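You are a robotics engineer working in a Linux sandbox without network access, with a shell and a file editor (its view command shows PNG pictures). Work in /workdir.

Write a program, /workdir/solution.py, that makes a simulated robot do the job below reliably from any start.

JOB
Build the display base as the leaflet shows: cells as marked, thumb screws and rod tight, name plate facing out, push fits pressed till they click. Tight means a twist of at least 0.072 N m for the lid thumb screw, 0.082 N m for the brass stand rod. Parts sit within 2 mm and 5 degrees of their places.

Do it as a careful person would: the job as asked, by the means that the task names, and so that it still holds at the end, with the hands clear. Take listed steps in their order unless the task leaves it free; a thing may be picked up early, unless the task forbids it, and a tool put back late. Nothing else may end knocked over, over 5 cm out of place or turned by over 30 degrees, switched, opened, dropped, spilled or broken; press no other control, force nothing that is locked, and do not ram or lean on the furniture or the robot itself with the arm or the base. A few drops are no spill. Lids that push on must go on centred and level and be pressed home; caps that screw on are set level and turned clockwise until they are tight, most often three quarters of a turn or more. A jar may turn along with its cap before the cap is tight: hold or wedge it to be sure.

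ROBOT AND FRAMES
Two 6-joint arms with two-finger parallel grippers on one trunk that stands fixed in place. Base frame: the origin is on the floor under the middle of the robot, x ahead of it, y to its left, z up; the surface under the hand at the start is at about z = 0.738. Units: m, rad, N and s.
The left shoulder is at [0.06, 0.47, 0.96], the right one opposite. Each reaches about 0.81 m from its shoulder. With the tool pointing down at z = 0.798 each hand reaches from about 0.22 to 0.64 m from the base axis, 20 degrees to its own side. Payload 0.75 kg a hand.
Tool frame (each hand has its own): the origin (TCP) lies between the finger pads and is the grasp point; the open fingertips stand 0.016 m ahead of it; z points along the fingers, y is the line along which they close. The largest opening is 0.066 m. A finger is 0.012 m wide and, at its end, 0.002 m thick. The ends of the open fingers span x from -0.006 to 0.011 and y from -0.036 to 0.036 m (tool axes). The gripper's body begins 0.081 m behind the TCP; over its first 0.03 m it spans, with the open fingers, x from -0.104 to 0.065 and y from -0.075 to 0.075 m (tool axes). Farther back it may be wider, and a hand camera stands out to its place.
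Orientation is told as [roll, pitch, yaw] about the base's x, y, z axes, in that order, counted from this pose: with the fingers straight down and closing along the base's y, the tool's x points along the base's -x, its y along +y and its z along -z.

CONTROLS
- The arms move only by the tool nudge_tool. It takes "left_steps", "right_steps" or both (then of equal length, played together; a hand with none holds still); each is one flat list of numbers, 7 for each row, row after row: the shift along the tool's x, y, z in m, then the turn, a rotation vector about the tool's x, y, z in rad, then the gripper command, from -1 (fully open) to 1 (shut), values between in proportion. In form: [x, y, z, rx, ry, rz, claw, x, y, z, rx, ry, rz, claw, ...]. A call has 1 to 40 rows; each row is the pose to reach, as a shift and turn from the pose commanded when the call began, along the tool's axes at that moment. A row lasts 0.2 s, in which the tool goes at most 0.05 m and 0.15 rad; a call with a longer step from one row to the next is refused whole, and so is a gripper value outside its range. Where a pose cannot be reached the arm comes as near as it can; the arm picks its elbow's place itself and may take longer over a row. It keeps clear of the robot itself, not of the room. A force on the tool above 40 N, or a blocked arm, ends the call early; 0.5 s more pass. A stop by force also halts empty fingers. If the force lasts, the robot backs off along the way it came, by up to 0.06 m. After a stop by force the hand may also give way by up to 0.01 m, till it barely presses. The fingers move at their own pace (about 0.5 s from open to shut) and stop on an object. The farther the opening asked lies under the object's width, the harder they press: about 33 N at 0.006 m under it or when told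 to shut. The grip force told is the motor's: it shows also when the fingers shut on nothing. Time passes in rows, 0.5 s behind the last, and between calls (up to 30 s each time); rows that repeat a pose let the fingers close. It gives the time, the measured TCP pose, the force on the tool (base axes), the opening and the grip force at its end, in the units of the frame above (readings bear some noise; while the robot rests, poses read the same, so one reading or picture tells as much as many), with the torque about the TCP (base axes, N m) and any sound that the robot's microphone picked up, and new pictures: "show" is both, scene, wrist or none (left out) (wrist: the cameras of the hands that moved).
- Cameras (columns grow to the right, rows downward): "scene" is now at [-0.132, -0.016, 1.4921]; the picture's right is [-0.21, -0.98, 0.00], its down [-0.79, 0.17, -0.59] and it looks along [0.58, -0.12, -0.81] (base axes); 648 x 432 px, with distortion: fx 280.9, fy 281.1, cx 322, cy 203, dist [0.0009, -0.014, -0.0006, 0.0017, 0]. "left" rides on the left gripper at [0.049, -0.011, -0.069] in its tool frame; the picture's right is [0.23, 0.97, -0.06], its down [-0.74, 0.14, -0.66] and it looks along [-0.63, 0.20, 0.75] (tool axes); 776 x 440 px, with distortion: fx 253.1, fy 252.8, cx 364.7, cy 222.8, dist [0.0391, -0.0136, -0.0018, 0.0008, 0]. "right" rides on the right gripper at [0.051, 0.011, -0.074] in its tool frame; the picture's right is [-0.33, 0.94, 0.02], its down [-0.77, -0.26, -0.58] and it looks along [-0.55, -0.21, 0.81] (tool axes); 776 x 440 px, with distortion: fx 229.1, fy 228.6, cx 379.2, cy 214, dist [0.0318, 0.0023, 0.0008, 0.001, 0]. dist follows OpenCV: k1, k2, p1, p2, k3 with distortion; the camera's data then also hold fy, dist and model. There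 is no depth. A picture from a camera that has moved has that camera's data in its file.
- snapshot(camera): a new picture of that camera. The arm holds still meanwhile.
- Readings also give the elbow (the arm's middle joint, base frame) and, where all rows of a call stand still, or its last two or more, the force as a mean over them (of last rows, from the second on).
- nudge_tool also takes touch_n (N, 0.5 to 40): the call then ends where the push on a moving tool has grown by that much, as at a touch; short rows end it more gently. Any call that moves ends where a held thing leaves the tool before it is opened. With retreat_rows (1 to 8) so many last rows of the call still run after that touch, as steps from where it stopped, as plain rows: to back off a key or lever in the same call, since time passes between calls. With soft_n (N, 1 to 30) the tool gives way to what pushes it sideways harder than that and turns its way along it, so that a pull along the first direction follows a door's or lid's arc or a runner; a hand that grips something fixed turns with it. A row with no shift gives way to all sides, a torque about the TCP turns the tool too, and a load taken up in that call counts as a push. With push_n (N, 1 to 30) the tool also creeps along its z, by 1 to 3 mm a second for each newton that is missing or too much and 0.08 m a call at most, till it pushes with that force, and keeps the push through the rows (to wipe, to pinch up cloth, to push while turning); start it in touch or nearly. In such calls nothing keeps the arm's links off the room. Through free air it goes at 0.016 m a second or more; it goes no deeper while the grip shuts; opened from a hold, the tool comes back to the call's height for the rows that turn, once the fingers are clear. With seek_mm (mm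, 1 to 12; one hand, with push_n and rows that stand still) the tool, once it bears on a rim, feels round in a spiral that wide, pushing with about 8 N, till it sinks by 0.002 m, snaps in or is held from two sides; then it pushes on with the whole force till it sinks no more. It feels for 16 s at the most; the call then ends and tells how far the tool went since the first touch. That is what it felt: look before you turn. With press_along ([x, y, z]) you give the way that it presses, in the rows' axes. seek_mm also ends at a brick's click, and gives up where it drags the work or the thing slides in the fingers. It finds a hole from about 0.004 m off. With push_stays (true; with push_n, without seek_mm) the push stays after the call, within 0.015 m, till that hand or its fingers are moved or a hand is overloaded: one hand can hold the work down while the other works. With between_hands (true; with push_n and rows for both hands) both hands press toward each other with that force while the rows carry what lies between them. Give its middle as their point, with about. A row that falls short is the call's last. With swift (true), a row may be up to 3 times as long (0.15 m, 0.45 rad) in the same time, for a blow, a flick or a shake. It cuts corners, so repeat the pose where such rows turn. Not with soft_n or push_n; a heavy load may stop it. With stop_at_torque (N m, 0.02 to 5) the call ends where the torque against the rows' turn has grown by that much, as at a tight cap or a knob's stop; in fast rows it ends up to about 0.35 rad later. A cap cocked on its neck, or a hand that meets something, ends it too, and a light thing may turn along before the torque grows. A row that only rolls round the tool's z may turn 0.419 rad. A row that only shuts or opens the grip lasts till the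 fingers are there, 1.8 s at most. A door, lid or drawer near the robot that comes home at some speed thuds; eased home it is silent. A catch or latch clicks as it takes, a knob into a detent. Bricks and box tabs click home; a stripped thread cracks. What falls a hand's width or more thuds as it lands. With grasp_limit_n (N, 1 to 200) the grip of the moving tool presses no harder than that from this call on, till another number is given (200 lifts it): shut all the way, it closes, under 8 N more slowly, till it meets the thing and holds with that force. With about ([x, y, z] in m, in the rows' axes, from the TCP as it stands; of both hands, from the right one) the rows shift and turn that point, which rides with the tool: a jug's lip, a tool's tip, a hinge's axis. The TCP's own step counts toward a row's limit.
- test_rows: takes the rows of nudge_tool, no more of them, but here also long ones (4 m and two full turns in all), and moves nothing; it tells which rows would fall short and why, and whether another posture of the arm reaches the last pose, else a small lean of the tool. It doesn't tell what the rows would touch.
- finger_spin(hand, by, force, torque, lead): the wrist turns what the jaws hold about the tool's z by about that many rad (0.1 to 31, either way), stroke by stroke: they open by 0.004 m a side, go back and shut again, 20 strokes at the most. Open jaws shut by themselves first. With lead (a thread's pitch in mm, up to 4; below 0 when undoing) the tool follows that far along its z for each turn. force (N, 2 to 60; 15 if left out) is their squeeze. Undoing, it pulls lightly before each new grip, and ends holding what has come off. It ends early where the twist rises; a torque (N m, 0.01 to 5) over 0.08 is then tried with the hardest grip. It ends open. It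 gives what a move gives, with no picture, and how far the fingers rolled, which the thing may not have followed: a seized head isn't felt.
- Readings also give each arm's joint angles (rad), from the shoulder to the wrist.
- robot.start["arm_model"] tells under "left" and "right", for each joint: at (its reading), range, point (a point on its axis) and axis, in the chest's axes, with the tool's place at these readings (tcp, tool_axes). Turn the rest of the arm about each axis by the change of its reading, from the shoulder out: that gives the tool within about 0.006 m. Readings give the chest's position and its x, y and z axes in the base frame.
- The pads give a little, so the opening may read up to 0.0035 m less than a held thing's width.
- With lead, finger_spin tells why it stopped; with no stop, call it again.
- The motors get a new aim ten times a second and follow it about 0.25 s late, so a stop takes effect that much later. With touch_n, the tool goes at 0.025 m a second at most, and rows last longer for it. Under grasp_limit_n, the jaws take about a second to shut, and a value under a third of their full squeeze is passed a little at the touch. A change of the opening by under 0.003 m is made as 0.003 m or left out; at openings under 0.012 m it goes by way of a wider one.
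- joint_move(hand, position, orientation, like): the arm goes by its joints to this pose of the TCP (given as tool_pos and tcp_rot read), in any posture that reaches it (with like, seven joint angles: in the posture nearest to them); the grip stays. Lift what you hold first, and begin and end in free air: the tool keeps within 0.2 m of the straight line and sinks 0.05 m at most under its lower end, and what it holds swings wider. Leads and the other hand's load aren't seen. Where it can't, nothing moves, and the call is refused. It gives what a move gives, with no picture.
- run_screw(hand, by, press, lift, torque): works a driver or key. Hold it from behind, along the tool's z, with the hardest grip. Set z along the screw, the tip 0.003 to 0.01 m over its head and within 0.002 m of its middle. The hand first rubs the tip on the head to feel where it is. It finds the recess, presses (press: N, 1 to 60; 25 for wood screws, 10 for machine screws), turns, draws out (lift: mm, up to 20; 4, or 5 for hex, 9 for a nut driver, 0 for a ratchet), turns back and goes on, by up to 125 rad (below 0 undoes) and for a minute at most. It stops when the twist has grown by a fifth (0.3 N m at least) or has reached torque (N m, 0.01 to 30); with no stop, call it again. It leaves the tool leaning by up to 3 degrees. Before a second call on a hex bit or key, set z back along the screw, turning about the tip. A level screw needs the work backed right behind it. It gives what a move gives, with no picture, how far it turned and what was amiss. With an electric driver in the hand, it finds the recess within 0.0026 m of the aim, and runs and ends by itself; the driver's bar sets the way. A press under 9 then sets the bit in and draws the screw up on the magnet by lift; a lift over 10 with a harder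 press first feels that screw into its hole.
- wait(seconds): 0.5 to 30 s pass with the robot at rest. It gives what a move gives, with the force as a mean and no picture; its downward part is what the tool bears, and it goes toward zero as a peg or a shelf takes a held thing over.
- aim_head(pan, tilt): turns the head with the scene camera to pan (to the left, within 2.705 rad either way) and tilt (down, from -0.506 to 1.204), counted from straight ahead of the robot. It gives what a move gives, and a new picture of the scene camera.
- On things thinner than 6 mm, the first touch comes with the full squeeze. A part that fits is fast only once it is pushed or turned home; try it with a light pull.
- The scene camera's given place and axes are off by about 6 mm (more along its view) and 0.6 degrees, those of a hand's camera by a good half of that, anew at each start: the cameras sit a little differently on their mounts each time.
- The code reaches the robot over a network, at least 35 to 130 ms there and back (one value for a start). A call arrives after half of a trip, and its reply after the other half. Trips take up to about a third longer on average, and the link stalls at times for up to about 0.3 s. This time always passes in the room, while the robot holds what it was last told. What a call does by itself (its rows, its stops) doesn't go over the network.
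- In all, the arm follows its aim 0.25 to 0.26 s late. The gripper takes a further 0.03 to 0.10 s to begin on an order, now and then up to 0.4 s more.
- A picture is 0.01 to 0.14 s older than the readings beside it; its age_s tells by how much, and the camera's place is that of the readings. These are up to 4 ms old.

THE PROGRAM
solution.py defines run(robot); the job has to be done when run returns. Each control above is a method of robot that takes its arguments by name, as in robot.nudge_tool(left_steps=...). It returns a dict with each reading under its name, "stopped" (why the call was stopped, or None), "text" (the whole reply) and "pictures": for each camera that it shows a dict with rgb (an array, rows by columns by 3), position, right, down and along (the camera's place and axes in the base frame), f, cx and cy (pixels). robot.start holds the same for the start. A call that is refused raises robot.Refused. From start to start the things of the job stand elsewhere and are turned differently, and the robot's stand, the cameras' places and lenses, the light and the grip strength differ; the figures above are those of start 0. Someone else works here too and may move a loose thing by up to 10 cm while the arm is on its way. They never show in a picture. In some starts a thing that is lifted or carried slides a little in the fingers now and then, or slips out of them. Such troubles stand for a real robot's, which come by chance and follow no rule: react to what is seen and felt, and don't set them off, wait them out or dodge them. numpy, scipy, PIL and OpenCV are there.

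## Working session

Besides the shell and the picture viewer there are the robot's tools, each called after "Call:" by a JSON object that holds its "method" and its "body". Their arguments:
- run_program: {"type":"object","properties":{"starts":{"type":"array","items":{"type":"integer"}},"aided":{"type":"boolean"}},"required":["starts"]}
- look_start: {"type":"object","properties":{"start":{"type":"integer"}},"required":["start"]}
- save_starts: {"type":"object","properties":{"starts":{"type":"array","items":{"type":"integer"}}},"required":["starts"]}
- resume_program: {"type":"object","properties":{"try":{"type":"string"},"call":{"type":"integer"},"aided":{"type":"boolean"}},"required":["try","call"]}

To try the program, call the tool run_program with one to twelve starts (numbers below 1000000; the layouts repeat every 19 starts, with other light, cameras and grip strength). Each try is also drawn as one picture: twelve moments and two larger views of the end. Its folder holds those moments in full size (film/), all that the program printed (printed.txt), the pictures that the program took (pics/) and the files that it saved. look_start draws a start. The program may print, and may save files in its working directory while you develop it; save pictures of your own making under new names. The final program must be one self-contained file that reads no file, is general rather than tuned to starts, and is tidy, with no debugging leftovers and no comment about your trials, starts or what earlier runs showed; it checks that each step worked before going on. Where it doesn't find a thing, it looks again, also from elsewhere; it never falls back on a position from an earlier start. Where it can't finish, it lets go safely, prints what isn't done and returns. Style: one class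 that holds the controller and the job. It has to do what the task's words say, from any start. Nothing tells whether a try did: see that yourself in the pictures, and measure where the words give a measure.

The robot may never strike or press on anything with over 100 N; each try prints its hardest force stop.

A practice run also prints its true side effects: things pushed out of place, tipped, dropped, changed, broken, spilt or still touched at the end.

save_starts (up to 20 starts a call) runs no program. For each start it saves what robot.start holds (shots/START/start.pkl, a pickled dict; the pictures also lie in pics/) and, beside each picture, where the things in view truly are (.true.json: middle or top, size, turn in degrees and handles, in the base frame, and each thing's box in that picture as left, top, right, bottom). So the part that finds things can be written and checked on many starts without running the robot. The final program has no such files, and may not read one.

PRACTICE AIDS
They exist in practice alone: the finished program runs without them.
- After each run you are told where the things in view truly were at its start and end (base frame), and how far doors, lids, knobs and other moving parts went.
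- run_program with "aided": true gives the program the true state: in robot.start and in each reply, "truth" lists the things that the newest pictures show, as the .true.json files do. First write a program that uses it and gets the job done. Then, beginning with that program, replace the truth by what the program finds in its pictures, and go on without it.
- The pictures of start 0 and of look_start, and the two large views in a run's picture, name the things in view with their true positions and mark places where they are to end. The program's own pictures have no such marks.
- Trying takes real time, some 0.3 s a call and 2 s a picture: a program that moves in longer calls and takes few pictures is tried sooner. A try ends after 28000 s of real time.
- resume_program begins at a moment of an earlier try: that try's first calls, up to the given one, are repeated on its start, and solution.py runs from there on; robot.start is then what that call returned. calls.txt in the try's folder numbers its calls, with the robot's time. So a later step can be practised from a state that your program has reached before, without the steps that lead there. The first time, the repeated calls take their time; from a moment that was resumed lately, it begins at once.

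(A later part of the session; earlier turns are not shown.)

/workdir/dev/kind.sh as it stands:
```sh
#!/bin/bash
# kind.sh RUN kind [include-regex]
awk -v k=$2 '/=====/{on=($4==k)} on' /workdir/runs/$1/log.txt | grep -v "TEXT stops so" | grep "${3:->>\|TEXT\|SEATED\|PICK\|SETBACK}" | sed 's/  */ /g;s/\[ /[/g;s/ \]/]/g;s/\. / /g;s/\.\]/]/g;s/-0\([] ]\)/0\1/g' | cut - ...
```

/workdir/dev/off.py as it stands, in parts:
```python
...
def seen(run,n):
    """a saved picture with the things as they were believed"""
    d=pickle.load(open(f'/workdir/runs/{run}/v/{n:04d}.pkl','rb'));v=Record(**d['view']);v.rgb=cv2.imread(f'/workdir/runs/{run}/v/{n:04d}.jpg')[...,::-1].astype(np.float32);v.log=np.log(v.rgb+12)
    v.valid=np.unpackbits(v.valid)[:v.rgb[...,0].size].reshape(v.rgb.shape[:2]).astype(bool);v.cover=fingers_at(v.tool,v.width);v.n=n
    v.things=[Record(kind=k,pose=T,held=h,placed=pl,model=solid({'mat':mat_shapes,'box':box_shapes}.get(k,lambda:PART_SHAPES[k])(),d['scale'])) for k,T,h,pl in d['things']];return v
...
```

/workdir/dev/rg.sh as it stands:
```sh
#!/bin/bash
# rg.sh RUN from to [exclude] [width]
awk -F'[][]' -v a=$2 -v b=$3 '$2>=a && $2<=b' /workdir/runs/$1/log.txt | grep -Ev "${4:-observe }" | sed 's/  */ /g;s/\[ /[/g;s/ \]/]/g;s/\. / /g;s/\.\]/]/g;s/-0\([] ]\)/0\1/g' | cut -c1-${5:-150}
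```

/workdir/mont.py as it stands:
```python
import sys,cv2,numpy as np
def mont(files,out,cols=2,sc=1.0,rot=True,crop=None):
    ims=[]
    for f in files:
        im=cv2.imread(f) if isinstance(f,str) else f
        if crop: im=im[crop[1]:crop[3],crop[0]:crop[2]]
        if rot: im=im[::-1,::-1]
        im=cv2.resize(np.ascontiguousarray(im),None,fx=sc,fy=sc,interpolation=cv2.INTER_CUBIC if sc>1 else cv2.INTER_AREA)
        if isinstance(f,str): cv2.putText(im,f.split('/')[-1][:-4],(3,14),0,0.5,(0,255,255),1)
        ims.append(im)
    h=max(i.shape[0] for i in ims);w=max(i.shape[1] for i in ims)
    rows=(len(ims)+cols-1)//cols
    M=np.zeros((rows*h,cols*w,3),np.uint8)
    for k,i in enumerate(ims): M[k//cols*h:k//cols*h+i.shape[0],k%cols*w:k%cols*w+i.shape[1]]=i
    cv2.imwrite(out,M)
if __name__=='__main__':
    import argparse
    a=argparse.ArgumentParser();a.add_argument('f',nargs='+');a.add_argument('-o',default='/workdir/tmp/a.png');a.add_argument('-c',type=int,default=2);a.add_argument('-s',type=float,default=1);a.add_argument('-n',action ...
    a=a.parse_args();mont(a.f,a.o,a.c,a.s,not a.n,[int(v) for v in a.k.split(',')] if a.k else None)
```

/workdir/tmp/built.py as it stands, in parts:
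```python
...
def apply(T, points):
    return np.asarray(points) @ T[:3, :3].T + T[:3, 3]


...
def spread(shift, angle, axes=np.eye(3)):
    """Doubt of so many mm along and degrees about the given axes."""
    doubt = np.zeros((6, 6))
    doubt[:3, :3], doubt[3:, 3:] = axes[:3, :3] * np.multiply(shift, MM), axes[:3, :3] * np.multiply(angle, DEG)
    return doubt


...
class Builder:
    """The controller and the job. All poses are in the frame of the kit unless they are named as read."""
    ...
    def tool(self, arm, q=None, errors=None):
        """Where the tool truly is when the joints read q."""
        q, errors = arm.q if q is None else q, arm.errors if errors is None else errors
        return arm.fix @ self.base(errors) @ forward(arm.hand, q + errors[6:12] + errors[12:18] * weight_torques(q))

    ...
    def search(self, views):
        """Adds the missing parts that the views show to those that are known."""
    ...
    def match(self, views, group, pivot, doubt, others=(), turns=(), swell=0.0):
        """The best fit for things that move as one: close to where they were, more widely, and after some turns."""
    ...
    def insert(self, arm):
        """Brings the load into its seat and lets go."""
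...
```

```bash
cd /workdir && cat tmp/y6.py; echo ------; cat tmp/y5.py; echo -----; cat dev/off.py; echo -----; cat dev/ed.py; echo ----; cat dev/hooks.py; echo ---; cat dev/rep.py; cat dev/att.py
```

```text
import sys;sys.path.insert(0,'/workdir/dev')
from off import *
b,V=searched('040_start64',417);kind='mount';model=solid(PART_SHAPES[kind],b.scale);things=b.scenery()+b.furniture
for v in V: expect(v,things)
F=find_parts(V,kind,model,things,1);print([(f.score,f.pose[:3,3]*1e3,f.pose[:3,2]) for f in F])
print(coloured_spots(V,kind,model,things)*1e3)
spot=np.array([-121,92,0])*MM
f=part_at(V,kind,model,things,spot);print(f.score,f.pose)
ims=[]
for v in V:
    ims.append(crop(v,spot+.01*UP,.035,[(model,f.pose)] if f.pose is not None else []))
    w=Record(**{**vars(v),'rgb':np.repeat(cv2.resize(v.marks.astype(np.float32),v.rgb.shape[1::-1])[...,None]*127+128,3,2)});ims.append(crop(w,spot+.01*UP,.035))
    print(at_pixels(v.rgb,project(v,spot+.012*UP)),np.exp(v.tints[STUFF['grey']])-12,np.exp(v.tints[STUFF['mat']])-12)
show(ims,6)
------
import sys;sys.path.insert(0,'/workdir/dev')
from off import *
for st in map(int,sys.argv[1:]):
    b,V,P=gt(st);P=list(P);b.parts=[];t=time.time();b.search(V);out=[]
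    for p in P:
        c=[q for q in b.parts if q.kind==p.kind]
        if not c: out.append('MISSING '+p.kind);continue
        q=min(c,key=lambda q:norm(centre(q)-centre(p)));d=norm(centre(q)-centre(p))*1e3;a=math.acos(np.clip(q.pose[:3,2]@p.pose[:3,2],-1,1))/DEG
        if d>2 or a>10: out.append('%s %.1f %.0f'%(p.kind,d,a))
    print(st,out,'%.0fs'%(time.time()-t),flush=True)
-----
"""offline helpers"""
import sys;sys.path.insert(0,'/workdir/dev');sys.path.insert(0,'/workdir')
from mock import *
from mont import mont
m=module()
globals().update({k:v for k,v in vars(m).items() if k[0]!='_'})
U=np.array([1e3,1e3,1e3,57.3,57.3,57.3])
def crop(v,c,half,things=(),others=(),size=300,gamma=1,label='',upright=True):
    """crop round the world point c, half in m"""
    u=project(v,c);h=half*v.f[0]/apply(inv(v.pose),c)[2];k=size/(2*h)
    d=unit(project(v,c+1e-3*UP)-u) if upright else np.array([0,1.])
    R=np.array([[-d[1],d[0]],[-d[0],-d[1]]])
    A=np.c_[k*R,size/2-k*R@u]
    im=cv2.warpAffine(v.rgb[...,::-1].astype(np.float32),A,(size,size),flags=cv2.INTER_CUBIC)
    im=(255*(im.clip(0,255)/255)**gamma).astype(np.uint8)
    if things:
        for p in visible_edges(v,things,others,max(1.2,6/k)).pixel@A[:,:2].T+A[:,2]: cv2.circle(im,tuple(int(round(x*8)) for x in p),5,(0,255,0),-1,cv2.LINE_AA,3)
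    cv2.putText(im,label,(3,13),0,.45,(0,255,255),1)
    return im
def show(ims,cols=4): mont(ims,'/workdir/tmp/a.png',cols,rot=False)
def centre(p): return apply(p.pose,(p.model.low+p.model.high)/2)
def near(V,c,n): return sorted([v for v in V if at_pixels(v.valid,project(v,c)) and cast(v.cover,v.pose[:3,3],unit(c-v.pose[:3,3])[None])[3][0]<0],key=lambda v:norm(v.pose[:3,3]-c))[:n]
def gt(st):
    b,V,P,s=layout(m,st)
    for p,(k,T) in zip(P,pickle.load(open('/workdir/tmp/gt.pkl','rb'))[0][st]): p.pose=T;p.relays=0
    return b,V,P
def state(run,n):
    b=Builder.__new__(Builder);d=pickle.load(open(f'/workdir/runs/{run}/state_{n}.pkl','rb'));d.pop('_truth');vars(b).update(d)
    bp,mp=b.box.pose,b.mat.pose;b.set_scale(b.scale);b.box.pose,b.mat.pose=bp,mp
    for p in b.parts: p.model=solid(PART_SHAPES[p.kind],b.scale);p.relays=getattr(p,"relays",0);p.twists=getattr(p,"twists",[])
    return b
def seen(run,n):
    """a saved picture with the things as they were believed"""
    d=pickle.load(open(f'/workdir/runs/{run}/v/{n:04d}.pkl','rb'));v=Record(**d['view']);v.rgb=cv2.imread(f'/workdir/runs/{run}/v/{n:04d}.jpg')[...,::-1].astype(np.float32);v.log=np.log(v.rgb+12)
    v.valid=np.unpackbits(v.valid)[:v.rgb[...,0].size].reshape(v.rgb.shape[:2]).astype(bool);v.cover=fingers_at(v.tool,v.width);v.n=n
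    v.things=[Record(kind=k,pose=T,held=h,placed=pl,model=solid({'mat':mat_shapes,'box':box_shapes}.get(k,lambda:PART_SHAPES[k])(),d['scale'])) for k,T,h,pl in d['things']];return v
def searched(run,n):
    b=state(run,f's{n}');V=pickle.load(open(f'/workdir/runs/{run}/views_{n}.pkl','rb'))
    for v in V: v.rgb=v.rgb.astype(np.float32);v.log=np.log(v.rgb+12);v.arm=b.arms[v.arm]
    return b,V
-----
def sub(f,a,b):
    import glob;f,=glob.glob('/workdir/src/'+f+'*.py') if len(f)<3 else [f]
    t=open(f).read();assert t.count(a)==1,(f,a,t.count(a));open(f,'w').write(t.replace(a,b))
def between(f,a,b,new):
    """replaces from the start of a up to the start of b"""
    import glob;f,=glob.glob('/workdir/src/'+f+'*.py') if len(f)<3 else [f]
    t=open(f).read();assert t.count(a)==1,(f,a,t.count(a));i=t.index(a);j=t.index(b,i+1) if b else len(t);open(f,'w').write(t[:i]+new+t[j:])
----
"""development wrapper: builds the sources, logs calls, saves and restores the controller state"""
import glob,sys,time,pickle,os,types,json,traceback
os.environ['OMP_NUM_THREADS']=os.environ['OPENBLAS_NUM_THREADS']='1'
def source(): return ''.join(open(f).read() for f in sorted(glob.glob('/workdir/src/*.py')))
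def module(path=None):
    m=types.ModuleType('built');sys.modules['built']=m;t=source();path=path or '/workdir/tmp/built.py';open(path,'w').write(t)
    exec(compile(t,path,'exec'),m.__dict__);m.cv2.setNumThreads(1);m.np.set_printoptions(precision=2,suppress=True,linewidth=200);return m
class Proxy:
    def __init__(s,robot,n=0): s._r=robot;s.n=n;s.start=robot.start;s.Refused=robot.Refused;s.truth={};s.last=robot.start;s.wall=0;s.note(robot.start)
    def note(s,r):
        t=r.get('truth')
        if t:
            s.seen=t if isinstance(t,list) else t['things']
            for x in (t if isinstance(t,list) else t['things']):
                if 'size' in x:
                    L=s.truth.setdefault(x['name'],[]);L[:]=[u for u in L if sum((a-b)**2 for a,b in zip(u['centre'],x['centre']))>.01**2]+[x]
    def __getattr__(s,k):
        f=getattr(s._r,k)
        def g(**kw):
            t=time.time()
            try: r=f(**kw)
            finally: s.n+=1;s.wall+=time.time()-t
            s.note(r)
            if 'left_width' in r: s.last=r
            s.reply=r
            return r
        return g
def log(*a):
    with open('log.txt','a') as f: print(*a,file=f)
def save(b,name=None):
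    d={k:v for k,v in vars(b).items() if k!='robot'};d['_truth']=b.robot.truth
    pickle.dump(d,open(f'state_{name or b.robot.n}.pkl','wb'));log('saved',b.robot.n)
def restore(cls,robot,path,n):
    b=cls.__new__(cls);d=pickle.load(open(path,'rb'));b.robot=Proxy(robot,n);b.robot.truth=d.pop('_truth');vars(b).update(d);return b
---
"""rep.py RUNNO: calls per step and the setbacks"""
import sys,glob,re
for f in sorted(glob.glob(f'/workdir/runs/{sys.argv[1]}_*/log.txt')):
    L=open(f).read().splitlines();S=[(int(l.split(']')[0][1:]),l.split()[3]) for l in L if '=====' in l];end=int(L[-1].split()[-1]) if L[-1].startswith('saved') else 0
    print('==',f.split('/')[-2],*[f'{k[:2]}{b-a}' for (a,k),(b,_) in zip(S,S[1:]+[(end,0)])])
    for l in L:
        if re.search('SETBACK|GIVE|Error|AGAIN|heard.*(pop|thud|crack)',l): print('   ',re.sub(r'stopped in row.*?hand\):|\(the readings.*?measured one|; the commanded pose is now the measured one|<build','',re.sub(' +',' ',l)).replace('SETBACK ','')[:170])
"""att.py kind runs-glob: per placement the course of the insertion"""
import glob,re,sys
kind=sys.argv[1]
for g in sys.argv[2:]:
  for d in sorted(glob.glob(f'/workdir/runs/{g}_start*')):
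    try: L=open(d+'/log.txt').read().splitlines()
    except: continue
    out='';on=False
    for l in L:
        if '=====' in l: on=kind in l
        if not on: continue
        if 'PICK' in l and 'True' in l: out+=' '+l.split()[3][0]+re.search(r'tilt \[.*?, (.*?)\]',l).group(1)+':'
        if '>> rub' in l: out+='~'
        if 'ENTERED' in l: out+=l.split()[2][0]
        if 'SETBACK' in l: out+='!'
        if 'POKE' in l: out+='p'
    if out: print(d.split('/')[-1].replace('_start',':')+out,end=' | ')
print()
```

```bash
cd /workdir && export OMP_NUM_THREADS=1 OPENBLAS_NUM_THREADS=1; python dev/att.py mount 'runs/039*' 'runs/040*' 2>&1 | cut -c1-260 | head -60; df -h /workdir | tail -1
```

```text
/dev/vda        252G   12G   71G  14% /
```

```bash
cd /workdir && export OMP_NUM_THREADS=1 OPENBLAS_NUM_THREADS=1; python dev/att.py mount 03[4-9] 040 2>&1 | cut -c1-3000; bash dev/kind.sh 040_start64 mount '>>\|held\|ENTERED\|SETBACK' 170 | head -70
```

```text
034:20 l-45:! l-45:p | 034:22 r0:p | 034:27 r-30:p | 034:29 r-30:p | 034:30 l-38:p | 036:21 r-15:~Tp | 036:24 l-30:! l-30:Tp | 036:25 r-15:Tp | 036:31 r0:Tp | 036:36 r-38:Tp | 036:37 l-38:~Tp | 036:38 l-45:T | 039:39 l-45:~Tp | 039:45 l-38:~~F~~F~~F~~F~~F!F l-38:Tp | 039:46 r-30:~Tp | 039:47 l-15:Tp | 039:51 l-30:~T | 039:52 l-38:~Tp | 040:53 l-38:~Tp | 040:58 l-45:Tp | 040:60 r0:~T | 040:61 r-15: r-30:~T | 040:63 r7:T | 040:64 l-38:~~!F!!!! l-38:!! | 040:65 r-30:T | 040:67 r30:~Tp | 
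[384] held mount 0.74 218 [-0.1 -0.1 -0.3 0.7 -0.1 -0.6] crop 66
[386] held mount 0.70 220 [0 0 0 -0.1 0 0.1] crop 67
[386] held mount 0.74 181 [0.1 0 -0.3 -0.2 0 0.1] crop 68
[388] held mount 0.76 220 [0 0 0 0 0.1 0] crop 69
[391] >> above [-1 -0.5 10.5 -0.3 0.2 0.1] w 30.0 F [7.9 -8.2 0.2] 
[392] >> lowered [2 -0.5 8.9 0.2 -0.2 -0.3] w 30.0 F [0.4 0 3.9] 
[393] >> rub 4 [-1.2 -3.3 8.7 -0.3 0.7 -0.3] w 30.0 F [5.8 -6.5 2.5] 
[394] >> rub 4 [-0.9 -3.8 8.6 -0.5 0.6 -0.2] w 30.0 F [8.8 -12.5 2.8] 
[395] >> press_home 6 [-0.9 -3.6 8.5 -0.3 0.4 -0.3] w 30.0 F [5.9 -8.1 9.1] 
[396] >> press_home 9 [-2.2 -4.2 8.3 -0.3 0.7 -0.3] w 30.0 F [6.6 -6.8 11.4] 
[397] >> press_home 12 [-3.9 -5.4 7.8 -0.7 1 -0.4] w 30.0 F [0.3 0.7 13] 
[398] >> press_home 15 [-6.8 -8.1 4.1 -1.6 2 -0.6] w 29.7 F [-3.8 5.7 15.8] 
[399] >> press_home 15 [-6 -9.8 -4.4 -1.7 2.3 -0.5] w 28.3 F [-0.8 1.2 17.5] 
[400] >> press 1 [-7.3 -11.3 -3.4 -2.1 2.8 -0.5] w 28.3 F [0.9 -0.9 0.4] 
[401] held mount 0.29 196 [-1.2 -0.5 -0.2 0.4 -10.7 -0.2] crop 70
[401] held mount 0.25 162 [-1.5 -0.1 0 -0.1 -11.3 0] crop 71
[401] SETBACK the mount has shifted in the fingers check_hold<insert<place<build
[401] ENTERED False [-7.3 -11.3 -3.4 -2.2 2.9 -0.4] TRUE [-7.2 -8.9 161] yaw 36.0 tilt 45 box [0.49, -0.068] -89.0
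[404] held mount 0.31 195 [-1.6 0 -0.5 -0.8 -12.2 0.5] crop 72
[404] held mount 0.27 162 [-2.1 0 -0.4 -0.3 -14 0.2] crop 73
[404] SETBACK the mount has shifted in the fingers check_hold<attempt
[408] >> press 0 [-117.2 99.2 -144.7 -0.1 0.2 6.5] w 28.3 F [-0.1 0.4 -0.8] 
[494] SETBACK no mount is found that a hand can take fetch<place<build
[495] >> press 0 [-117.3 -26.4 126.7] w 66.0 F [2.2 -1.5 -0.6]
[582] SETBACK no mount is found that a hand can take fetch<place<build
[583] >> press 0 [-82.9 -31.1 127.4] w 66.0 F [-0.6 1.4 -1.6]
[667] SETBACK no mount is found that a hand can take fetch<place<build
[668] >> press 0 [-60.2 -20.4 145.2] w 66.0 F [-4 4 -2.5]
[680] SETBACK the mount is not where it was recognise<pick<fetch<place<build
[681] >> press 0 [-346.8 -157.7 50.8] w 56.0 F [0.2 0.8 -1.3]
[766] SETBACK no mount is found that a hand can take fetch<place<build
[767] >> press 0 [-90.1 4 129.3] w 66.0 F [6.7 -7 1]
```

```bash
cd /workdir && for r in 039_start45; do bash dev/kind.sh $r mount '>>\|ENTERED\|SETBACK\|PICK' 150 | head -50; done; for d in runs/039_* runs/040_* runs/036_*; do r=$(basename $d); echo $r; bash dev/kind.sh $r mount '>> \(above\|lowered\|rub\)' 70 | head -5; done 2>&1 | cut -c1-75 | paste - - - - - - | cut -c1-400 | head -0
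```

```text
[858] PICK mount left cost 1.01 True [0 0 17.1] 6.0 tilt [-37, -38] at [-119.5 96.5 0.1]
[875] >> above [-0.4 -0.2 10.7 -0.2 0.2 0.1] w 29.5 F [-4.3 6.6 -2] 
[876] >> lowered [0.8 1.4 9.7 0.3 -0.4 0.2] w 29.5 F [-0.3 -1.3 5.4] 
[877] >> rub 4 [-1 -0.6 9.7 -0.1 0.2 0] w 29.5 F [7.4 -8.3 3.4] 
[878] >> rub 4 [-1.6 -1.1 9.7 -0.1 0.1 0.1] w 29.5 F [6.4 -9 3.3] 
[879] >> press_home 6 [-1.5 -0.8 9.6 -0.2 0.1 0.3] w 29.5 F [-2.5 4 12] 
[880] >> press_home 9 [-1.6 -0.8 9.5 -0.2 0.1 0.3] w 29.5 F [2.9 -2.3 16.3] 
[881] >> press_home 12 [-1.8 -0.9 9.2 -0.5 0.2 0.2] w 29.5 F [1.2 -1.2 19.4] 
[882] >> press_home 15 [-2.3 -0.9 8.9 -0.6 0.3 0.5] w 29.5 F [7.2 -7.6 24.4] 
[883] >> press 1 [-2.2 -1.3 9.1 -0.6 0.3 0.5] w 29.5 F [-2 2.3 0.9] 
[884] ENTERED False [-1.3 -1.6 9.5 -1.2 -0.8 0.4] TRUE [-2.9 2.1 166] yaw -21.0 tilt 1 box [0.484, -0.064] -88.0
[889] >> above [-1.2 -1.6 9.6 0.1 0 -0.1] w 29.5 F [-3 4.3 -2.5] 
[890] >> lowered [0.5 0 9.4 0.4 -0.6 0.4] w 29.5 F [1.1 -1.2 7.7] 
[891] >> rub 4 [-0.5 -0.7 9.7 -0.2 0.4 -0.1] w 29.5 F [5.5 -8.2 2.5] 
[892] >> rub 4 [-0.4 -0.2 9.7 -0.2 0.5 0] w 29.5 F [1.8 -0.4 1] 
[893] >> press_home 6 [-0.5 -0.2 9.6 -0.1 0.1 0.2] w 29.5 F [-1.8 3 4.5] 
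[894] >> press_home 9 [-1.7 -1.1 9.7 -0.3 0.4 0.2] w 29.5 F [-3.9 6.5 8.8] 
[895] >> press_home 12 [-2.1 -1.3 9.6 -0.4 0.4 0.4] w 29.5 F [7.3 -7.2 14.8] 
[896] >> press_home 15 [-2.4 -1.4 9.3 -0.5 0.4 0.2] w 29.5 F [3.4 -5.4 15.8] 
[897] >> press 1 [-2.5 -1.7 9.8 -0.4 0.6 0.1] w 29.5 F [0.4 0.4 0.5] 
[898] ENTERED False [-1.6 -1.3 10.2 -0.2 -0.4 0] TRUE [-2.9 2.1 167] yaw -22.0 tilt 1 box [0.484, -0.064] -88.0
[903] >> above [2.3 0.8 11.2 -0.3 -0.8 0.1] w 29.5 F [3.7 -4.3 0.1] 
[904] >> lowered [3.3 1.5 11 0.2 -0.9 0.3] w 29.5 F [-6.1 8.3 6.3] 
[905] >> rub 4 [-0.6 -1.9 11 -0.2 0.2 0] w 29.5 F [8.2 -10.9 3.3] 
[906] >> rub 4 [-1.2 -3 10.9 -0.5 0.5 0] w 29.5 F [-1.4 -0.3 2.5] 
[907] >> press 1 [-1.3 -3.1 10.9 -0.6 0.4 0.1] w 29.5 F [4.5 -5.1 2.1] 
[908] ENTERED False [-1.9 -3.1 9.7 -0.9 2.1 0.1] TRUE [-3 0.1 167] yaw -23.0 tilt 2 box [0.484, -0.064] -88.0
[913] >> above [-2.7 -1 11.6 0.4 0.4 0.1] w 29.5 F [4.1 -5.7 0.5] 
[914] >> lowered [-0.8 -0.6 9.6 0.2 -0.7 0] w 29.5 F [1.6 -2.5 7.2] 
[915] >> rub 4 [-1.2 -1 9.7 -0.4 -0.1 0] w 29.5 F [8.7 -11.6 3.3] 
[916] >> rub 4 [-1.5 -1.3 9.7 -0.5 0 0] w 29.5 F [6.6 -8.6 3.2] 
[917] >> press_home 6 [-1.4 -1 9.6 -0.4 -0.1 0.1] w 29.5 F [0.2 0.9 12.1] 
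[918] >> press_home 9 [-1.5 -1 9.6 -0.4 -0.1 0.2] w 29.5 F [4.6 -5 16] 
[919] >> press_home 12 [-2.5 -1.5 9.5 -0.7 0.2 0.3] w 29.5 F [3.7 -4.1 20.3] 
[920] >> press_home 15 [-3.3 -1.9 9 -1 0.3 0.4] w 29.5 F [6.1 -8.8 23.6] 
[921] >> press 1 [-4.7 -3.1 8.8 -1.3 0.1 0.6] w 29.5 F [-0.8 2 1.1] 
[922] ENTERED False [-2.9 -2.3 9.5 1.5 -6.2 0.5] TRUE [-5 0.2 166] yaw -23.0 tilt 6 box [0.484, -0.064] -88.0
[927] >> above [2.6 1.5 15.1 0 0.2 -0.2] w 29.5 F [-5.5 7.1 -0.9] 
[928] >> lowered [3.5 2 9.8 0.4 -0.6 -0.1] w 29.5 F [9.9 -13.5 2.8] 
[929] >> rub 4 [-1.6 -0.8 9.4 0 0.3 -0.2] w 29.5 F [7.9 -10.8 4.3] 
[930] >> rub 4 [-1.3 -0.9 9.5 -0.2 0.2 -0.1] w 29.5 F [-1 1.3 0.5] 
[931] >> press_home 6 [-1.1 -0.5 9.3 0 0 0] w 29.5 F [7.7 -10.4 11.2] 
[932] >> press_home 9 [-1.9 -1 9.3 -0.1 0.1 0.1] w 29.5 F [2 -2.2 9.9] 
[933] >> press_home 12 [-2 -1.2 9.6 -0.1 0.2 0.2] w 29.5 F [8.6 -10.8 14.6] 
[934] >> press_home 15 [-4 -2.1 9 -0.5 0.6 0.2] w 29.5 F [-3 2.9 15.2] 
[935] >> press 1 [-4.1 -2.4 9 -0.2 0.6 0.3] w 29.5 F [0.9 -1 2.8] 
[936] ENTERED False [-3.5 0.8 9.7 3.6 -6 0.2] TRUE [-4 1.1 166] yaw -23.0 tilt 8 box [0.484, -0.064] -88.0
[937] SETBACK the mount does not find its seat insert<place<build
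[937] ENTERED False [-3.7 1.2 12.6 3.7 -5.9 0.1] TRUE [-4 1.1 169] yaw -23.0 tilt 8 box [0.484, -0.064] -88.0
[944] >> press 0 [-117.7 105.7 -143.2 0.3 -0.4 12.3] w 29.5 F [7.8 -6 2] 
```

```bash
cd /workdir && export OMP_NUM_THREADS=1 OPENBLAS_NUM_THREADS=1; bash dev/rg.sh 039_start45 866 876 | cut -c1-170; cat dev/fv.py dev/sv.py; ls runs/039_start45/v | awk '$1>"0860" && $1<"0890"' | grep jpg | tr '\n' ' '
```

```text
[866] follow l 7 to [-121 95.3 71.9] miss [0.8 -0.1 -0.7 -0.1 0 -0.2] F [0.8 0.1 -4.2]
[867] held mount 0.67 234 [0 0 0.1 0 0.6 0] crop 160
[867] held mount 0.67 196 [-0.2 0 0.3 0.1 0.5 -0.1] crop 161
[868] follow l 16 to [-6.4 -8.3 205.8] miss [-1.5 -0.2 -3.8 -0.2 0.3 0.1] F [-1.8 1.3 1.2]
[869] held mount 0.72 236 [-0.1 -0.3 -0.1 0.8 0 -0.6] crop 162
[870] follow l 5 to [-6.6 -4.9 187.8] miss [-0.3 1 2.3 -0.1 -0.2 0.2] F [2 -0.8 2.4]
[871] follow l 2 to [-7.1 -5.8 182.1] miss [-0.8 0.1 -3.4 0.1 0 0] F [3.5 -2.2 2.3]
[872] held mount 0.72 236 [0 0 0 0.1 0.1 -0.1] crop 163
[873] follow l 1 to [-6.6 -7.4 181.7] miss [0.2 -1 -0.1 -0.1 0.1 -0.4] F [-1.5 2.3 -0.8]
[874] follow l 1 to [-7.1 -6.6 181.4] miss [-0.3 -0.2 -0.6 -0.1 0.1 0.1] F [-3.6 5.7 -2.8]
[875] follow l 1 to [-7.1 -6.6 181.4] miss [-0.3 -0.2 -0.3 -0.1 0.1 0.1] F [-4.3 6.6 -2]
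[875] >> above [-0.4 -0.2 10.7 -0.2 0.2 0.1] w 29.5 F [-4.3 6.6 -2] 
[876] follow l 4 to [-6.2 -5.2 180.3] miss [0.6 1.3 5.4 0.3 -0.4 0.2] F [-0.3 -1.3 5.4]
[876] >> lowered [0.8 1.4 9.7 0.3 -0.4 0.2] w 29.5 F [-0.3 -1.3 5.4] 
import sys;sys.path.insert(0,'/workdir/dev')
from off import *
ims=[]
for a in sys.argv[1:]:
    r,n=a.split(':');n=max(k for k in (int(os.path.basename(f)[:4]) for f in glob.glob(f'/workdir/runs/{r}/v/*.pkl')) if k<=int(n));v=seen(r,n);im=(255*(v.rgb[...,::-1]/255)**.8).astype(np.uint8).copy()
    for p in visible_edges(v,[(t.model,t.pose) for t in v.things],(),6).pixel: cv2.circle(im,tuple(int(x*8) for x in p),5,(0,255,0),-1,cv2.LINE_AA,3)
    ims.append(im)
show(ims,2)
"""sv.py RUN half-mm calls... : crops round the fingertips, bare and with the believed edges"""
import sys;sys.path.insert(0,'/workdir/dev')
from off import *
half=float(sys.argv[2])*MM;A=[];B=[]
for n in sys.argv[3:]:
    run=sys.argv[1]
    if ':' in n: r,n=n.split(':');run=run+'_start'+r
    n=max(k for k in (int(os.path.basename(f)[:4]) for f in glob.glob(f'/workdir/runs/{run}/v/*.pkl')) if k<=int(n))
    v=seen(run,n);c=apply(v.tool,TIP);size=min(330,1500//min(len(sys.argv)-3,6))
    for t in v.things:
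        if t.held and t.kind=='rod': c=t.pose[:3,3]
    A.append(crop(v,c,half,size=size,gamma=.75,label=run[9:]+':'+str(n)));B.append(crop(v,c,half,[(t.model,t.pose) for t in v.things],size=size,gamma=.75))
show(A if os.environ.get('BARE') else A+B,min(len(A),6))
0861.jpg 0864.jpg 0867.jpg 0869.jpg 0872.jpg 0884.jpg 0886.jpg 
```

```bash
cd /workdir && export OMP_NUM_THREADS=1 OPENBLAS_NUM_THREADS=1; python dev/sv.py 039 40 45:869 45:872 45:884 45:886; cp tmp/a.png tmp/b.png; python dev/fv.py 039_start45:869 039_start45:872 040_start64:386 040_start64:388; grep '^\[8\(69\|72\|84\|86\)\] observe' runs/039_start45/log.txt
```

```text
[869] observe mat 0.97 128 [-1.4  2.2  0.2] [ 0.1 -0.1 -0. ]
[869] observe box 0.87 142 [0. 0. 0.] [0. 0. 0.]
[872] observe mat 0.99 165 [-0.4 -0.5 -0.1] [-0.  -0.   0.1]
[872] observe box 0.86 208 [0. 0. 0.] [0. 0. 0.]
[884] observe mat 0.97 177 [-0.6  0.2  0. ] [ 0.1 -0.  -0. ]
[884] observe box 0.89 216 [0. 0. 0.] [0. 0. 0.]
[886] observe mat 0.97 177 [ 0.7 -0.  -0.1] [-0.1 -0.   0.1]
[886] observe box 0.89 217 [0. 0. 0.] [0. 0. 0.]
```

View /workdir/tmp/b.png

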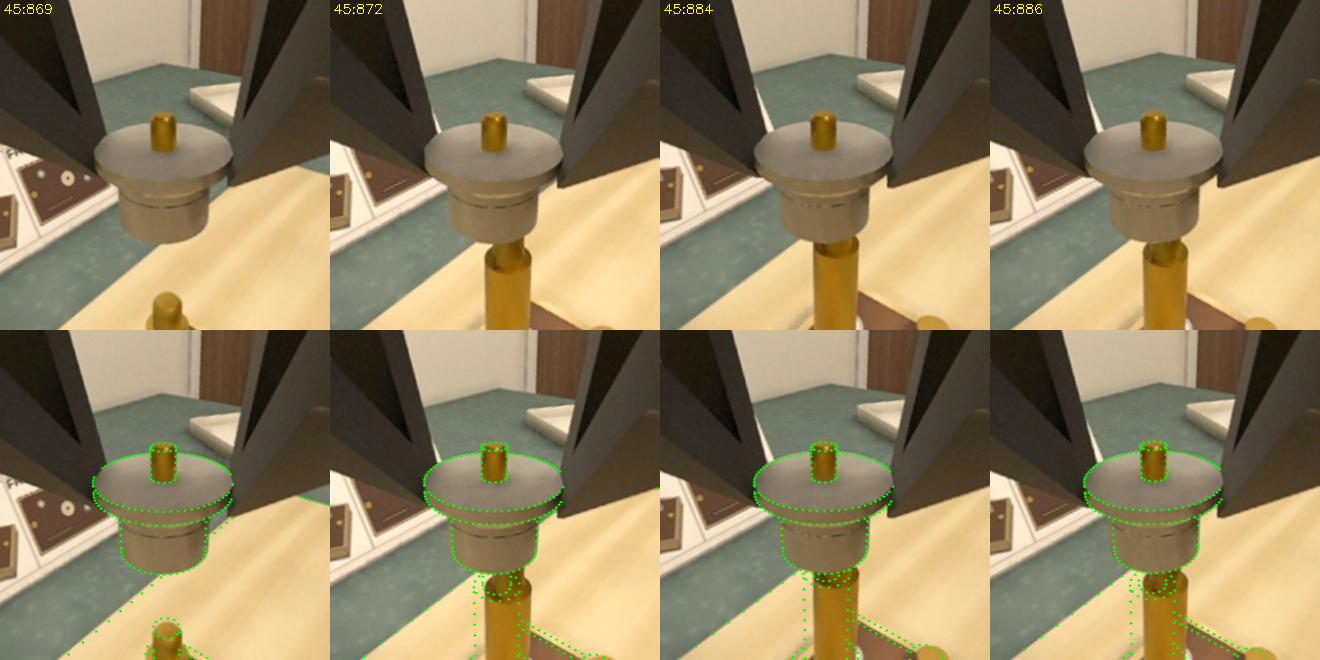

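View /workdir/tmp/a.png

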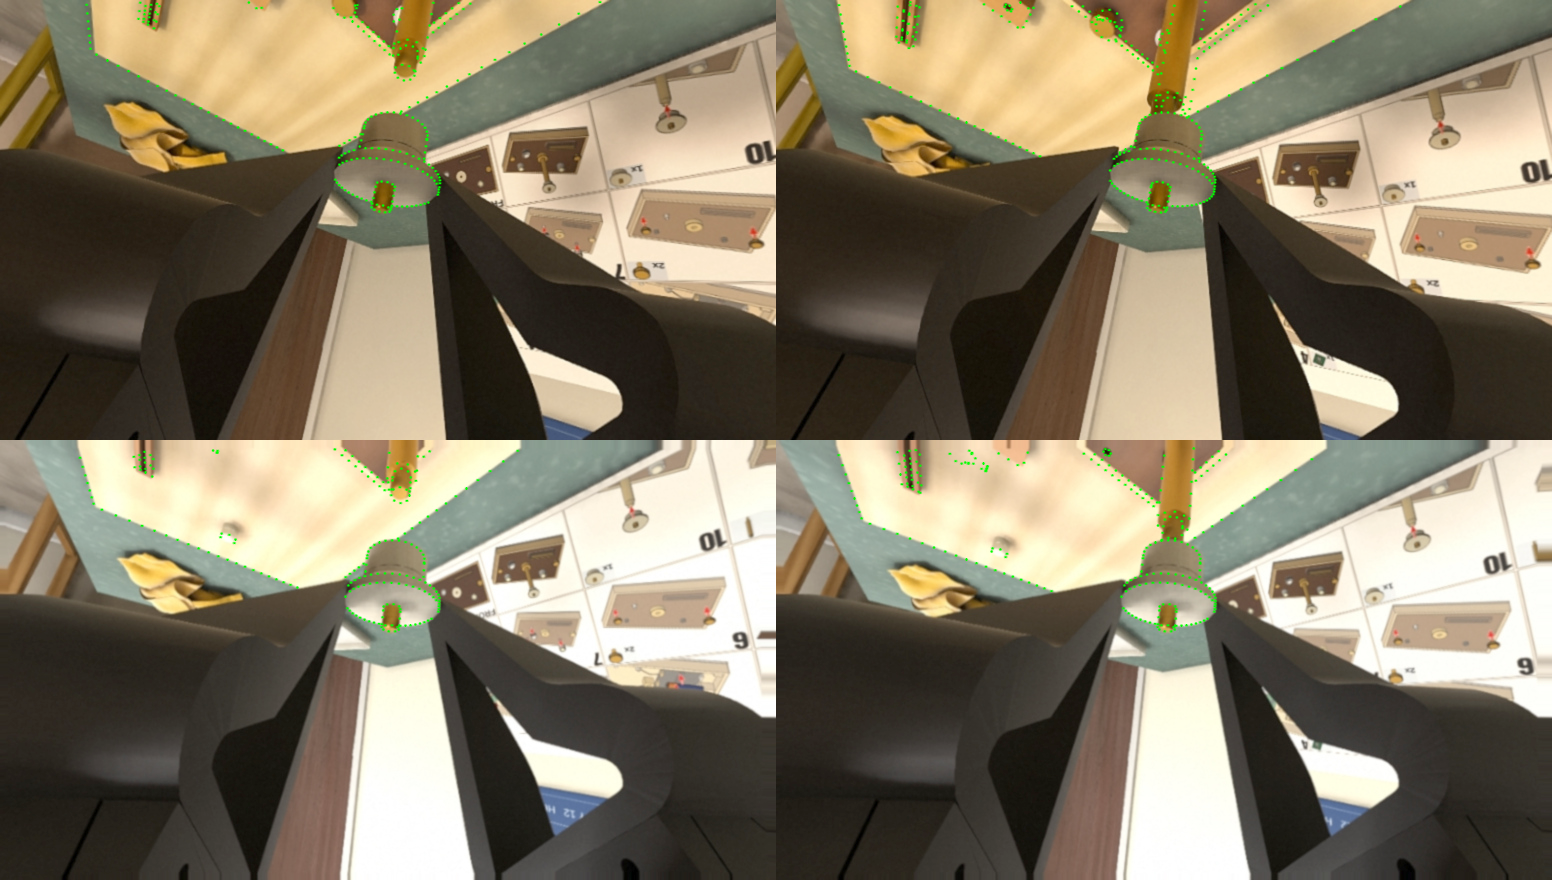

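```bash
cd /workdir && cat > tmp/z1.py <<'E'
import glob,re,sys
for d in sorted(glob.glob('runs/03[4-9]_*')+glob.glob('runs/040_*')):
    try: L=open(d+'/log.txt').read().splitlines()
    except: continue
    on=False;out=[];held=False
    for l in L:
        if '=====' in l: on='mount' in l
        if not on: continue
        if 'held mount' in l: held=True
        if held and 'observe box' in l: out.append('%s/%s'%tuple(l.split()[3:5]))
        if '>> rub' in l: out.append('~')
        if 'ENTERED' in l: out.append(l.split()[2][0]);
        if 'POKE' in l: out.append('P')
    if out: print(d[5:],*out[:14])
E
python tmp/z1.py
```

```text
034_start20 0.88/96 0.88/175 0.87/176 0.69/223 P 0.93/609
034_start22 0.92/389 0.87/531 0.94/587 0.95/608 0.93/602 0.95/591 0.92/557 0.94/546 0.95/548 0.97/636 P 0.93/721
034_start27 0.92/229 0.95/291 0.95/315 0.91/348 P 0.94/766
034_start29 0.90/240 0.87/306 0.88/331 0.87/311 P 0.93/627
034_start30 0.73/115 0.80/188 0.84/213 0.73/219 P 0.92/606
036_start21 0.80/642 0.77/682 ~ 0.77/683 T 0.77/623 P 0.81/615
036_start24 0.91/251 0.90/310 0.93/345 T 0.92/328 P 0.76/676
036_start25 0.82/474 0.84/547 0.83/574 T 0.85/523 P 0.87/643
036_start31 0.92/502 0.86/484 0.87/499 T 0.92/602 P 0.92/572
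036_start36 0.91/315 0.85/412 0.85/438 T 0.90/424 P 0.88/674
036_start37 0.90/321 0.89/418 ~ 0.88/431 T 0.88/460 P 0.87/664
036_start38 0.92/76 0.91/144 0.85/186 T
039_start39 0.87/52 0.87/100 ~ 0.87/118 T 0.80/171 P 0.92/539
039_start45 0.87/142 0.86/208 ~ ~ 0.89/216 F 0.89/217 ~ ~ 0.89/226 F 0.87/215 ~ ~
039_start46 0.90/318 0.87/397 ~ 0.86/434 T 0.88/415 P 0.82/822
039_start47 0.91/459 0.93/490 0.91/496 T 0.93/487 P 0.89/628
039_start51 0.90/270 0.92/336 ~ 0.93/374 T
039_start52 0.87/203 0.91/305 ~ 0.93/330 T 0.90/337 P 0.89/604
040_start53 0.93/201 0.90/286 ~ 0.89/304 T 0.91/317 P 0.91/336
040_start58 0.89/108 0.85/182 0.93/186 T 0.79/274 P 0.96/569
040_start60 0.77/387 0.80/510 0.80/492 0.88/468 ~ T
040_start61 0.90/278 0.90/346 ~ T
040_start63 0.85/520 0.88/512 T
040_start64 0.82/88 0.85/134 ~ ~ 0.93/203 F 0.60/220 0.92/483 0.89/742 0.82/390 0.85/711 0.83/589 0.76/331 0.81/545
040_start65 0.95/275 0.95/327 T
040_start67 0.93/261 0.94/302 ~ 0.96/313 T 0.96/468 P 0.90/483
```

```bash
cd /workdir && export OMP_NUM_THREADS=1 OPENBLAS_NUM_THREADS=1; cp -r src tmp/src_040; cat > tmp/z2.py <<'E'
import sys;sys.path.insert(0,'/workdir/dev')
from off import *
import re
for d in sorted(glob.glob('runs/03[69]_*')+glob.glob('runs/040_*')):
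    L=open(d+'/log.txt').read().splitlines();on=held=False;ns=[]
    for l in L:
        if '=====' in l: on='mount' in l
        if not on: continue
        if 'held mount' in l: held=True
        if held and 'observe box' in l: ns.append(int(l.split(']')[0][1:]))
        if 'ENTERED' in l: break
    out=[]
    for n in ns[:3]:
        try: v=seen(d[5:],n)
        except Exception as e: continue
        built=[t for t in v.things if t.kind=='box' or (t.placed and not t.held)];others=[(t.model,t.pose) for t in v.things if not any(t is u for u in built)]
        rod=[t for t in built if t.kind=='rod']
        if not rod: continue
        b=Builder.__new__(Builder);b.scenery=lambda *a:[]
        pivot=v.tool[:3,3]*(1,1,0)+.02*UP
        r=b.match([v],built,pivot,spread((4,4,1.2),(.4,.4,2)),others)
        top=apply(rod[0].pose,rod[0].model.high*UP)
        for t in built: t.pose=r.move@t.pose
        top2=apply(r.move,top)
        r2=b.match([v],rod,top2,spread((2,2,.5),(.5,.5,0)),others+[(t.model,t.pose) for t in built if t is not rod[0]])
        out.append('%d %.2f/%d %s rod %.2f/%d %s'%(n,r.share,r.count,np.round((top2-top)*1e3,1),r2.share,r2.count,np.round((apply(r2.move,top2)-top2)*1e3,1)))
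    print(d[5:],' | '.join(out))
E
python tmp/z2.py
```

```text
036_start21 849 0.80/642 [ 0.6 -0.6  0. ] rod 0.91/75 [-0. -0. -0.] | 851 0.77/681 [-0.1 -0.2 -0. ] rod 0.96/69 [ 0. -0. -0.] | 863 0.76/683 [0.1 0.1 0.2] rod 1.00/54 [ 0.  0. -0.]
036_start24 895 0.91/250 [ 6.3 -3.7  0. ] rod 0.89/69 [-0. -0.  0.] | 898 0.90/310 [ 7.1 -1.5  0.4] rod 0.86/83 [ 0.2  0.1 -0. ] | 909 0.92/346 [-0.5  0.2  0.2] rod 0.97/68 [ 0.2 -0.  -0. ]
036_start25 686 0.82/475 [ 0.5 -0.2  0. ] rod 0.94/62 [-0.1 -0.   0. ] | 688 0.85/546 [ 0.  -0.   0.4] rod 0.95/60 [ 0.1  0.  -0. ] | 698 0.83/575 [-0.1  0.2  0.1] rod 1.00/45 [ 0.  0. -0.]
036_start31 769 0.92/501 [ 0.2 -0.1 -0. ] rod 0.89/54 [ 0.1  0.1 -0. ] | 771 0.88/484 [ 0.4 -0.  -0.2] rod 0.97/35 [ 0.2 -0.  -0. ] | 783 0.86/498 [-0.  -0.  -0.1] rod 0.97/33 [ 0.5 -0.1 -0. ]
036_start35 
036_start36 704 0.90/313 [ 0.7 -0.1 -0.2] rod 0.91/94 [-0.1  0.1  0. ] | 706 0.83/409 [-0.  -0.2  0.5] rod 0.91/103 [0.  0.1 0. ] | 718 0.84/438 [0.2 0.1 0.1] rod 0.94/85 [ 0.   0.1 -0. ]
036_start37 709 0.90/320 [-0.5 -0.6 -0. ] rod 0.87/85 [ 0.1  0.1 -0. ] | 711 0.89/420 [ 0.  -0.1  0.6] rod 0.84/94 [ 0.2  0.1 -0. ] | 723 0.88/431 [-0.7 -0.1 -0.3] rod 0.90/74 [ 0.3  0.2 -0. ]
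036_start38 727 0.93/77 [-0.7 -2.6 -0.3] rod 0.91/58 [0. 0. 0.] | 729 0.92/143 [-0.1 -2.2 -0.9] rod 0.93/85 [ 0. -0. -0.] | 739 0.83/186 [-0.5  0.4  0.3] rod 0.89/54 [-0.2 -0.2 -0. ]
039_start39 873 0.85/52 [-2.3 -1.3 -0.3] rod 0.87/52 [-0.  0. -0.] | 876 0.88/101 [-2.1 -1.4 -0.1] rod 0.90/67 [-0. -0. -0.] | 887 0.88/117 [-0.7 -0.3 -0.7] rod 0.91/46 [-0.1 -0.1  0. ]
039_start42 
039_start44 
039_start45 869 0.88/141 [-1.  -0.9  0.1] rod 0.81/68 [-0. -0.  0.] | 872 0.88/207 [ 0.9 -2.8  0.2] rod 0.79/74 [-0.1 -0.1  0.1] | 884 0.89/216 [ 1.1 -2.3  0.1] rod 0.87/70 [-0. -0.  0.]
039_start46 831 0.89/317 [ 0.7 -0.5  0.3] rod 0.95/90 [-0.1  0.3 -0. ] | 833 0.88/397 [ 0.  -0.1  0.6] rod 0.93/95 [-0.   0.2 -0. ] | 843 0.86/434 [ 0.2 -0.1  0. ] rod 0.95/75 [ 0.   0.1 -0. ]
039_start47 744 0.90/459 [-0.7 -0.8  0.2] rod 0.80/81 [ 0.1  0.1 -0. ] | 747 0.93/490 [0.2 0.4 0.1] rod 0.94/71 [ 0.1 -0.  -0. ] | 758 0.91/496 [0.2 0.1 0.3] rod 0.92/59 [ 0.1 -0.1 -0. ]
039_start51 720 0.90/272 [-0.8 -0.1 -0.3] rod 0.89/69 [ 0. -0. -0.] | 722 0.91/336 [ 0.3 -0.   0.3] rod 0.88/86 [ 0.1 -0.   0. ] | 732 0.93/374 [-0.  -0.   0.3] rod 0.91/64 [ 0. -0. -0.]
039_start52 767 0.88/203 [-0.4 -0.6 -0. ] rod 0.81/73 [-0.1 -0.   0. ] | 769 0.92/305 [-0.3  0.6  0.7] rod 0.89/92 [ 0.  -0.   0.1] | 781 0.93/330 [-1.  -0.8  0.1] rod 0.92/69 [-0.1 -0.2 -0. ]
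040_start53 405 0.94/202 [-1.3 -0.6 -0. ] rod 0.94/69 [ 0.2  0.2 -0. ] | 407 0.90/286 [-0.4  0.1  0.8] rod 0.94/93 [0.1 0.1 0. ] | 417 0.88/305 [-0.8 -0.8  0.7] rod 0.94/71 [ 0.1  0.2 -0. ]
040_start58 363 0.89/108 [-1.5 -1.8 -0.1] rod 0.89/63 [-0. -0.  0.] | 365 0.86/181 [-1.6 -1.7  0. ] rod 0.78/88 [-0.  -0.1  0.1] | 374 0.93/186 [-0.8 -0.2 -0.1] rod 0.98/59 [-0.2 -0.2  0. ]
040_start60 320 0.75/400 [0.7 0.1 0.1] rod 1.00/6 [0.7 0.5 0.1] | 329 0.79/509 [-1.9 -0.3  0.3] rod 0.96/28 [0.4 0.5 0.1] | 337 0.79/492 [0.8 0.6 0.4] rod 0.98/44 [-0.   0.4  0. ]
040_start61 345 0.90/276 [ 0.3 -1.5  0.7] rod 0.90/91 [-0.  0.  0.] | 347 0.90/346 [ 1.4 -1.4  1.4] rod 0.98/113 [ 0. -0.  0.]
040_start63 335 0.84/520 [-0.1  0.4  0.5] rod 0.86/58 [-0.  -0.1 -0. ] | 337 0.88/512 [ 0.  -0.   0.1] rod 1.00/34 [-0.   0.3 -0. ]
040_start64 386 0.80/88 [-0.7 -0.6 -0. ] rod 0.79/51 [-0. -0.  0.] | 388 0.84/133 [-0.9 -0.4  0.2] rod 0.84/63 [-0.  -0.   0.1] | 401 0.92/204 [0.7 0.3 0.1] rod 1.00/50 [-0.1 -0.1 -0. ]
040_start65 322 0.96/276 [ 0.4 -0.   0. ] rod 0.93/82 [-0.  0.  0.] | 324 0.95/327 [-0.2  0.9  0.6] rod 0.95/82 [-0.1  0.1  0. ]
040_start67 309 0.92/261 [-0.5 -0.   0.2] rod 0.00/0 [0. 0. 0.] | 311 0.93/302 [-0.7  0.3  0.1] rod 0.00/0 [0. 0. 0.] | 322 0.97/314 [ 0.   0.1 -0.1] rod 0.00/0 [0. 0. 0.]
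```

```bash
cd /workdir && cat > tmp/z3.py <<'E'
import glob,re,sys,collections
R=collections.defaultdict(list)
for d in sorted(glob.glob('runs/03[4-9]_*')+glob.glob('runs/040_*')):
    try: L=open(d+'/log.txt').read().splitlines()
    except: continue
    kind=None;last=None
    for l in L:
        if '=====' in l: kind=l.split()[3]
        if 'observe box' in l: last=(float(l.split()[3]),int(l.split()[4]),d[5:]+':'+l.split(']')[0][1:])
        if last and ('>> above' in l or '>> rub' in l or '>> twist' in l or '>> press_home' in l): R[kind].append(last);last=None
for k,v in R.items():
    low=[x for x in v if x[1]<300 or x[0]<.6]
    print(k,len(v),len(low),low[:14] if k!='mount' else '')
E
python tmp/z3.py
```

```text
cell 74 0 []
board 17 0 []
flasher 17 0 []
lid 49 18 [(0.89, 225, '034_start19:253'), (0.83, 112, '034_start29:41'), (0.94, 163, '035_start19:47'), (0.88, 194, '035_start19:153'), (0.89, 85, '035_start22:42'), (0.92, 104, '035_start33:46'), (0.73, 203, '036_start21:237'), (0.75, 251, '036_start24:248'), (0.89, 63, '036_start25:230'), (0.77, 69, '036_start31:232'), (0.83, 172, '037_start24:48'), (0.86, 169, '038_start24:48'), (0.82, 68, '038_start31:47'), (0.93, 213, '038_start38:42')]
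screw 729 8 [(0.56, 635, '035_start28:130'), (0.58, 645, '035_start28:140'), (0.59, 614, '035_start28:150'), (0.58, 472, '035_start33:190'), (0.92, 103, '035_start33:230'), (0.59, 469, '039_start47:348'), (0.57, 509, '039_start47:356'), (0.55, 502, '039_start47:362')]
lamp 127 22 [(0.85, 286, '034_start19:617'), (0.63, 234, '034_start27:481'), (0.75, 285, '034_start29:290'), (0.83, 297, '034_start30:400'), (0.86, 264, '035_start19:375'), (0.77, 283, '035_start20:407'), (0.46, 569, '035_start30:199'), (0.42, 536, '035_start30:222'), (0.48, 582, '035_start30:246'), (0.46, 542, '035_start30:274'), (0.33, 233, '035_start30:309'), (0.42, 592, '035_start30:331'), (0.68, 257, '035_start33:424'), (0.15, 428, '035_start34:272')]
cap 29 0 []
rod 464 11 [(0.83, 270, '034_start22:408'), (0.0, 0, '035_start33:557'), (0.89, 11, '035_start33:567'), (0.0, 0, '035_start33:577'), (0.79, 99, '035_start33:590'), (0.75, 87, '035_start33:601'), (0.0, 0, '035_start33:614'), (0.0, 0, '035_start33:624'), (0.88, 292, '036_start25:597'), (0.89, 283, '036_start25:607'), (0.87, 296, '040_start64:243')]
mount 47 14 
plate 51 1 [(0.57, 373, '035_start34:464')]
```

```bash
cd /workdir && cat > tmp/z4.py <<'E'
import glob,re,sys
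kind=sys.argv[1]
for d in sorted(sum((glob.glob(f'runs/{g}_*') for g in sys.argv[2:]),[])):
    try: L=open(d+'/log.txt').read().splitlines()
    except: continue
    on=False;out=[]
    for l in L:
        if '=====' in l: on=kind in l
        if not on: continue
        m=re.search(r'>> (above|lowered|rub|press_home)( \d+)? \[(\S+) (\S+) (\S+) \S',l)
        if m: out.append(m.group(1)[0].upper()+(m.group(2).strip() if m.group(1)[0]=='p' else '')+'(%s %s %s)'%m.group(3,4,5)+'*'*('FAST' in l))
        if 'ENTERED' in l: out.append(l.split()[2][0]);
        if 'POKE' in l: out.append('P')
    if out: print(d[5:],*out[:int(__import__('os').environ.get('N',12))])
E
python tmp/z4.py mount '03[6-9]' 040 | cut -c1-250
```

```text
036_start21 T P
036_start24 T P
036_start25 P6(0.1 0.1 1.3) P9(0.2 0.1 1.2) T P
036_start31 T P
036_start36 T P
036_start37 T P
036_start38 T
039_start39 T P
039_start45 A(-0.4 -0.2 10.7) F F F F F F L(0.7 0.8 3.5) T P
039_start46 T P
039_start47 T P
039_start51 T
039_start52 T P
040_start53 A(-0.1 -0.3 13.5) T P
040_start58 T P
040_start60 T
040_start61 T
040_start63 A(-0.2 -0.3 12.3) T
040_start64 F
040_start65 T
040_start67 T P
```

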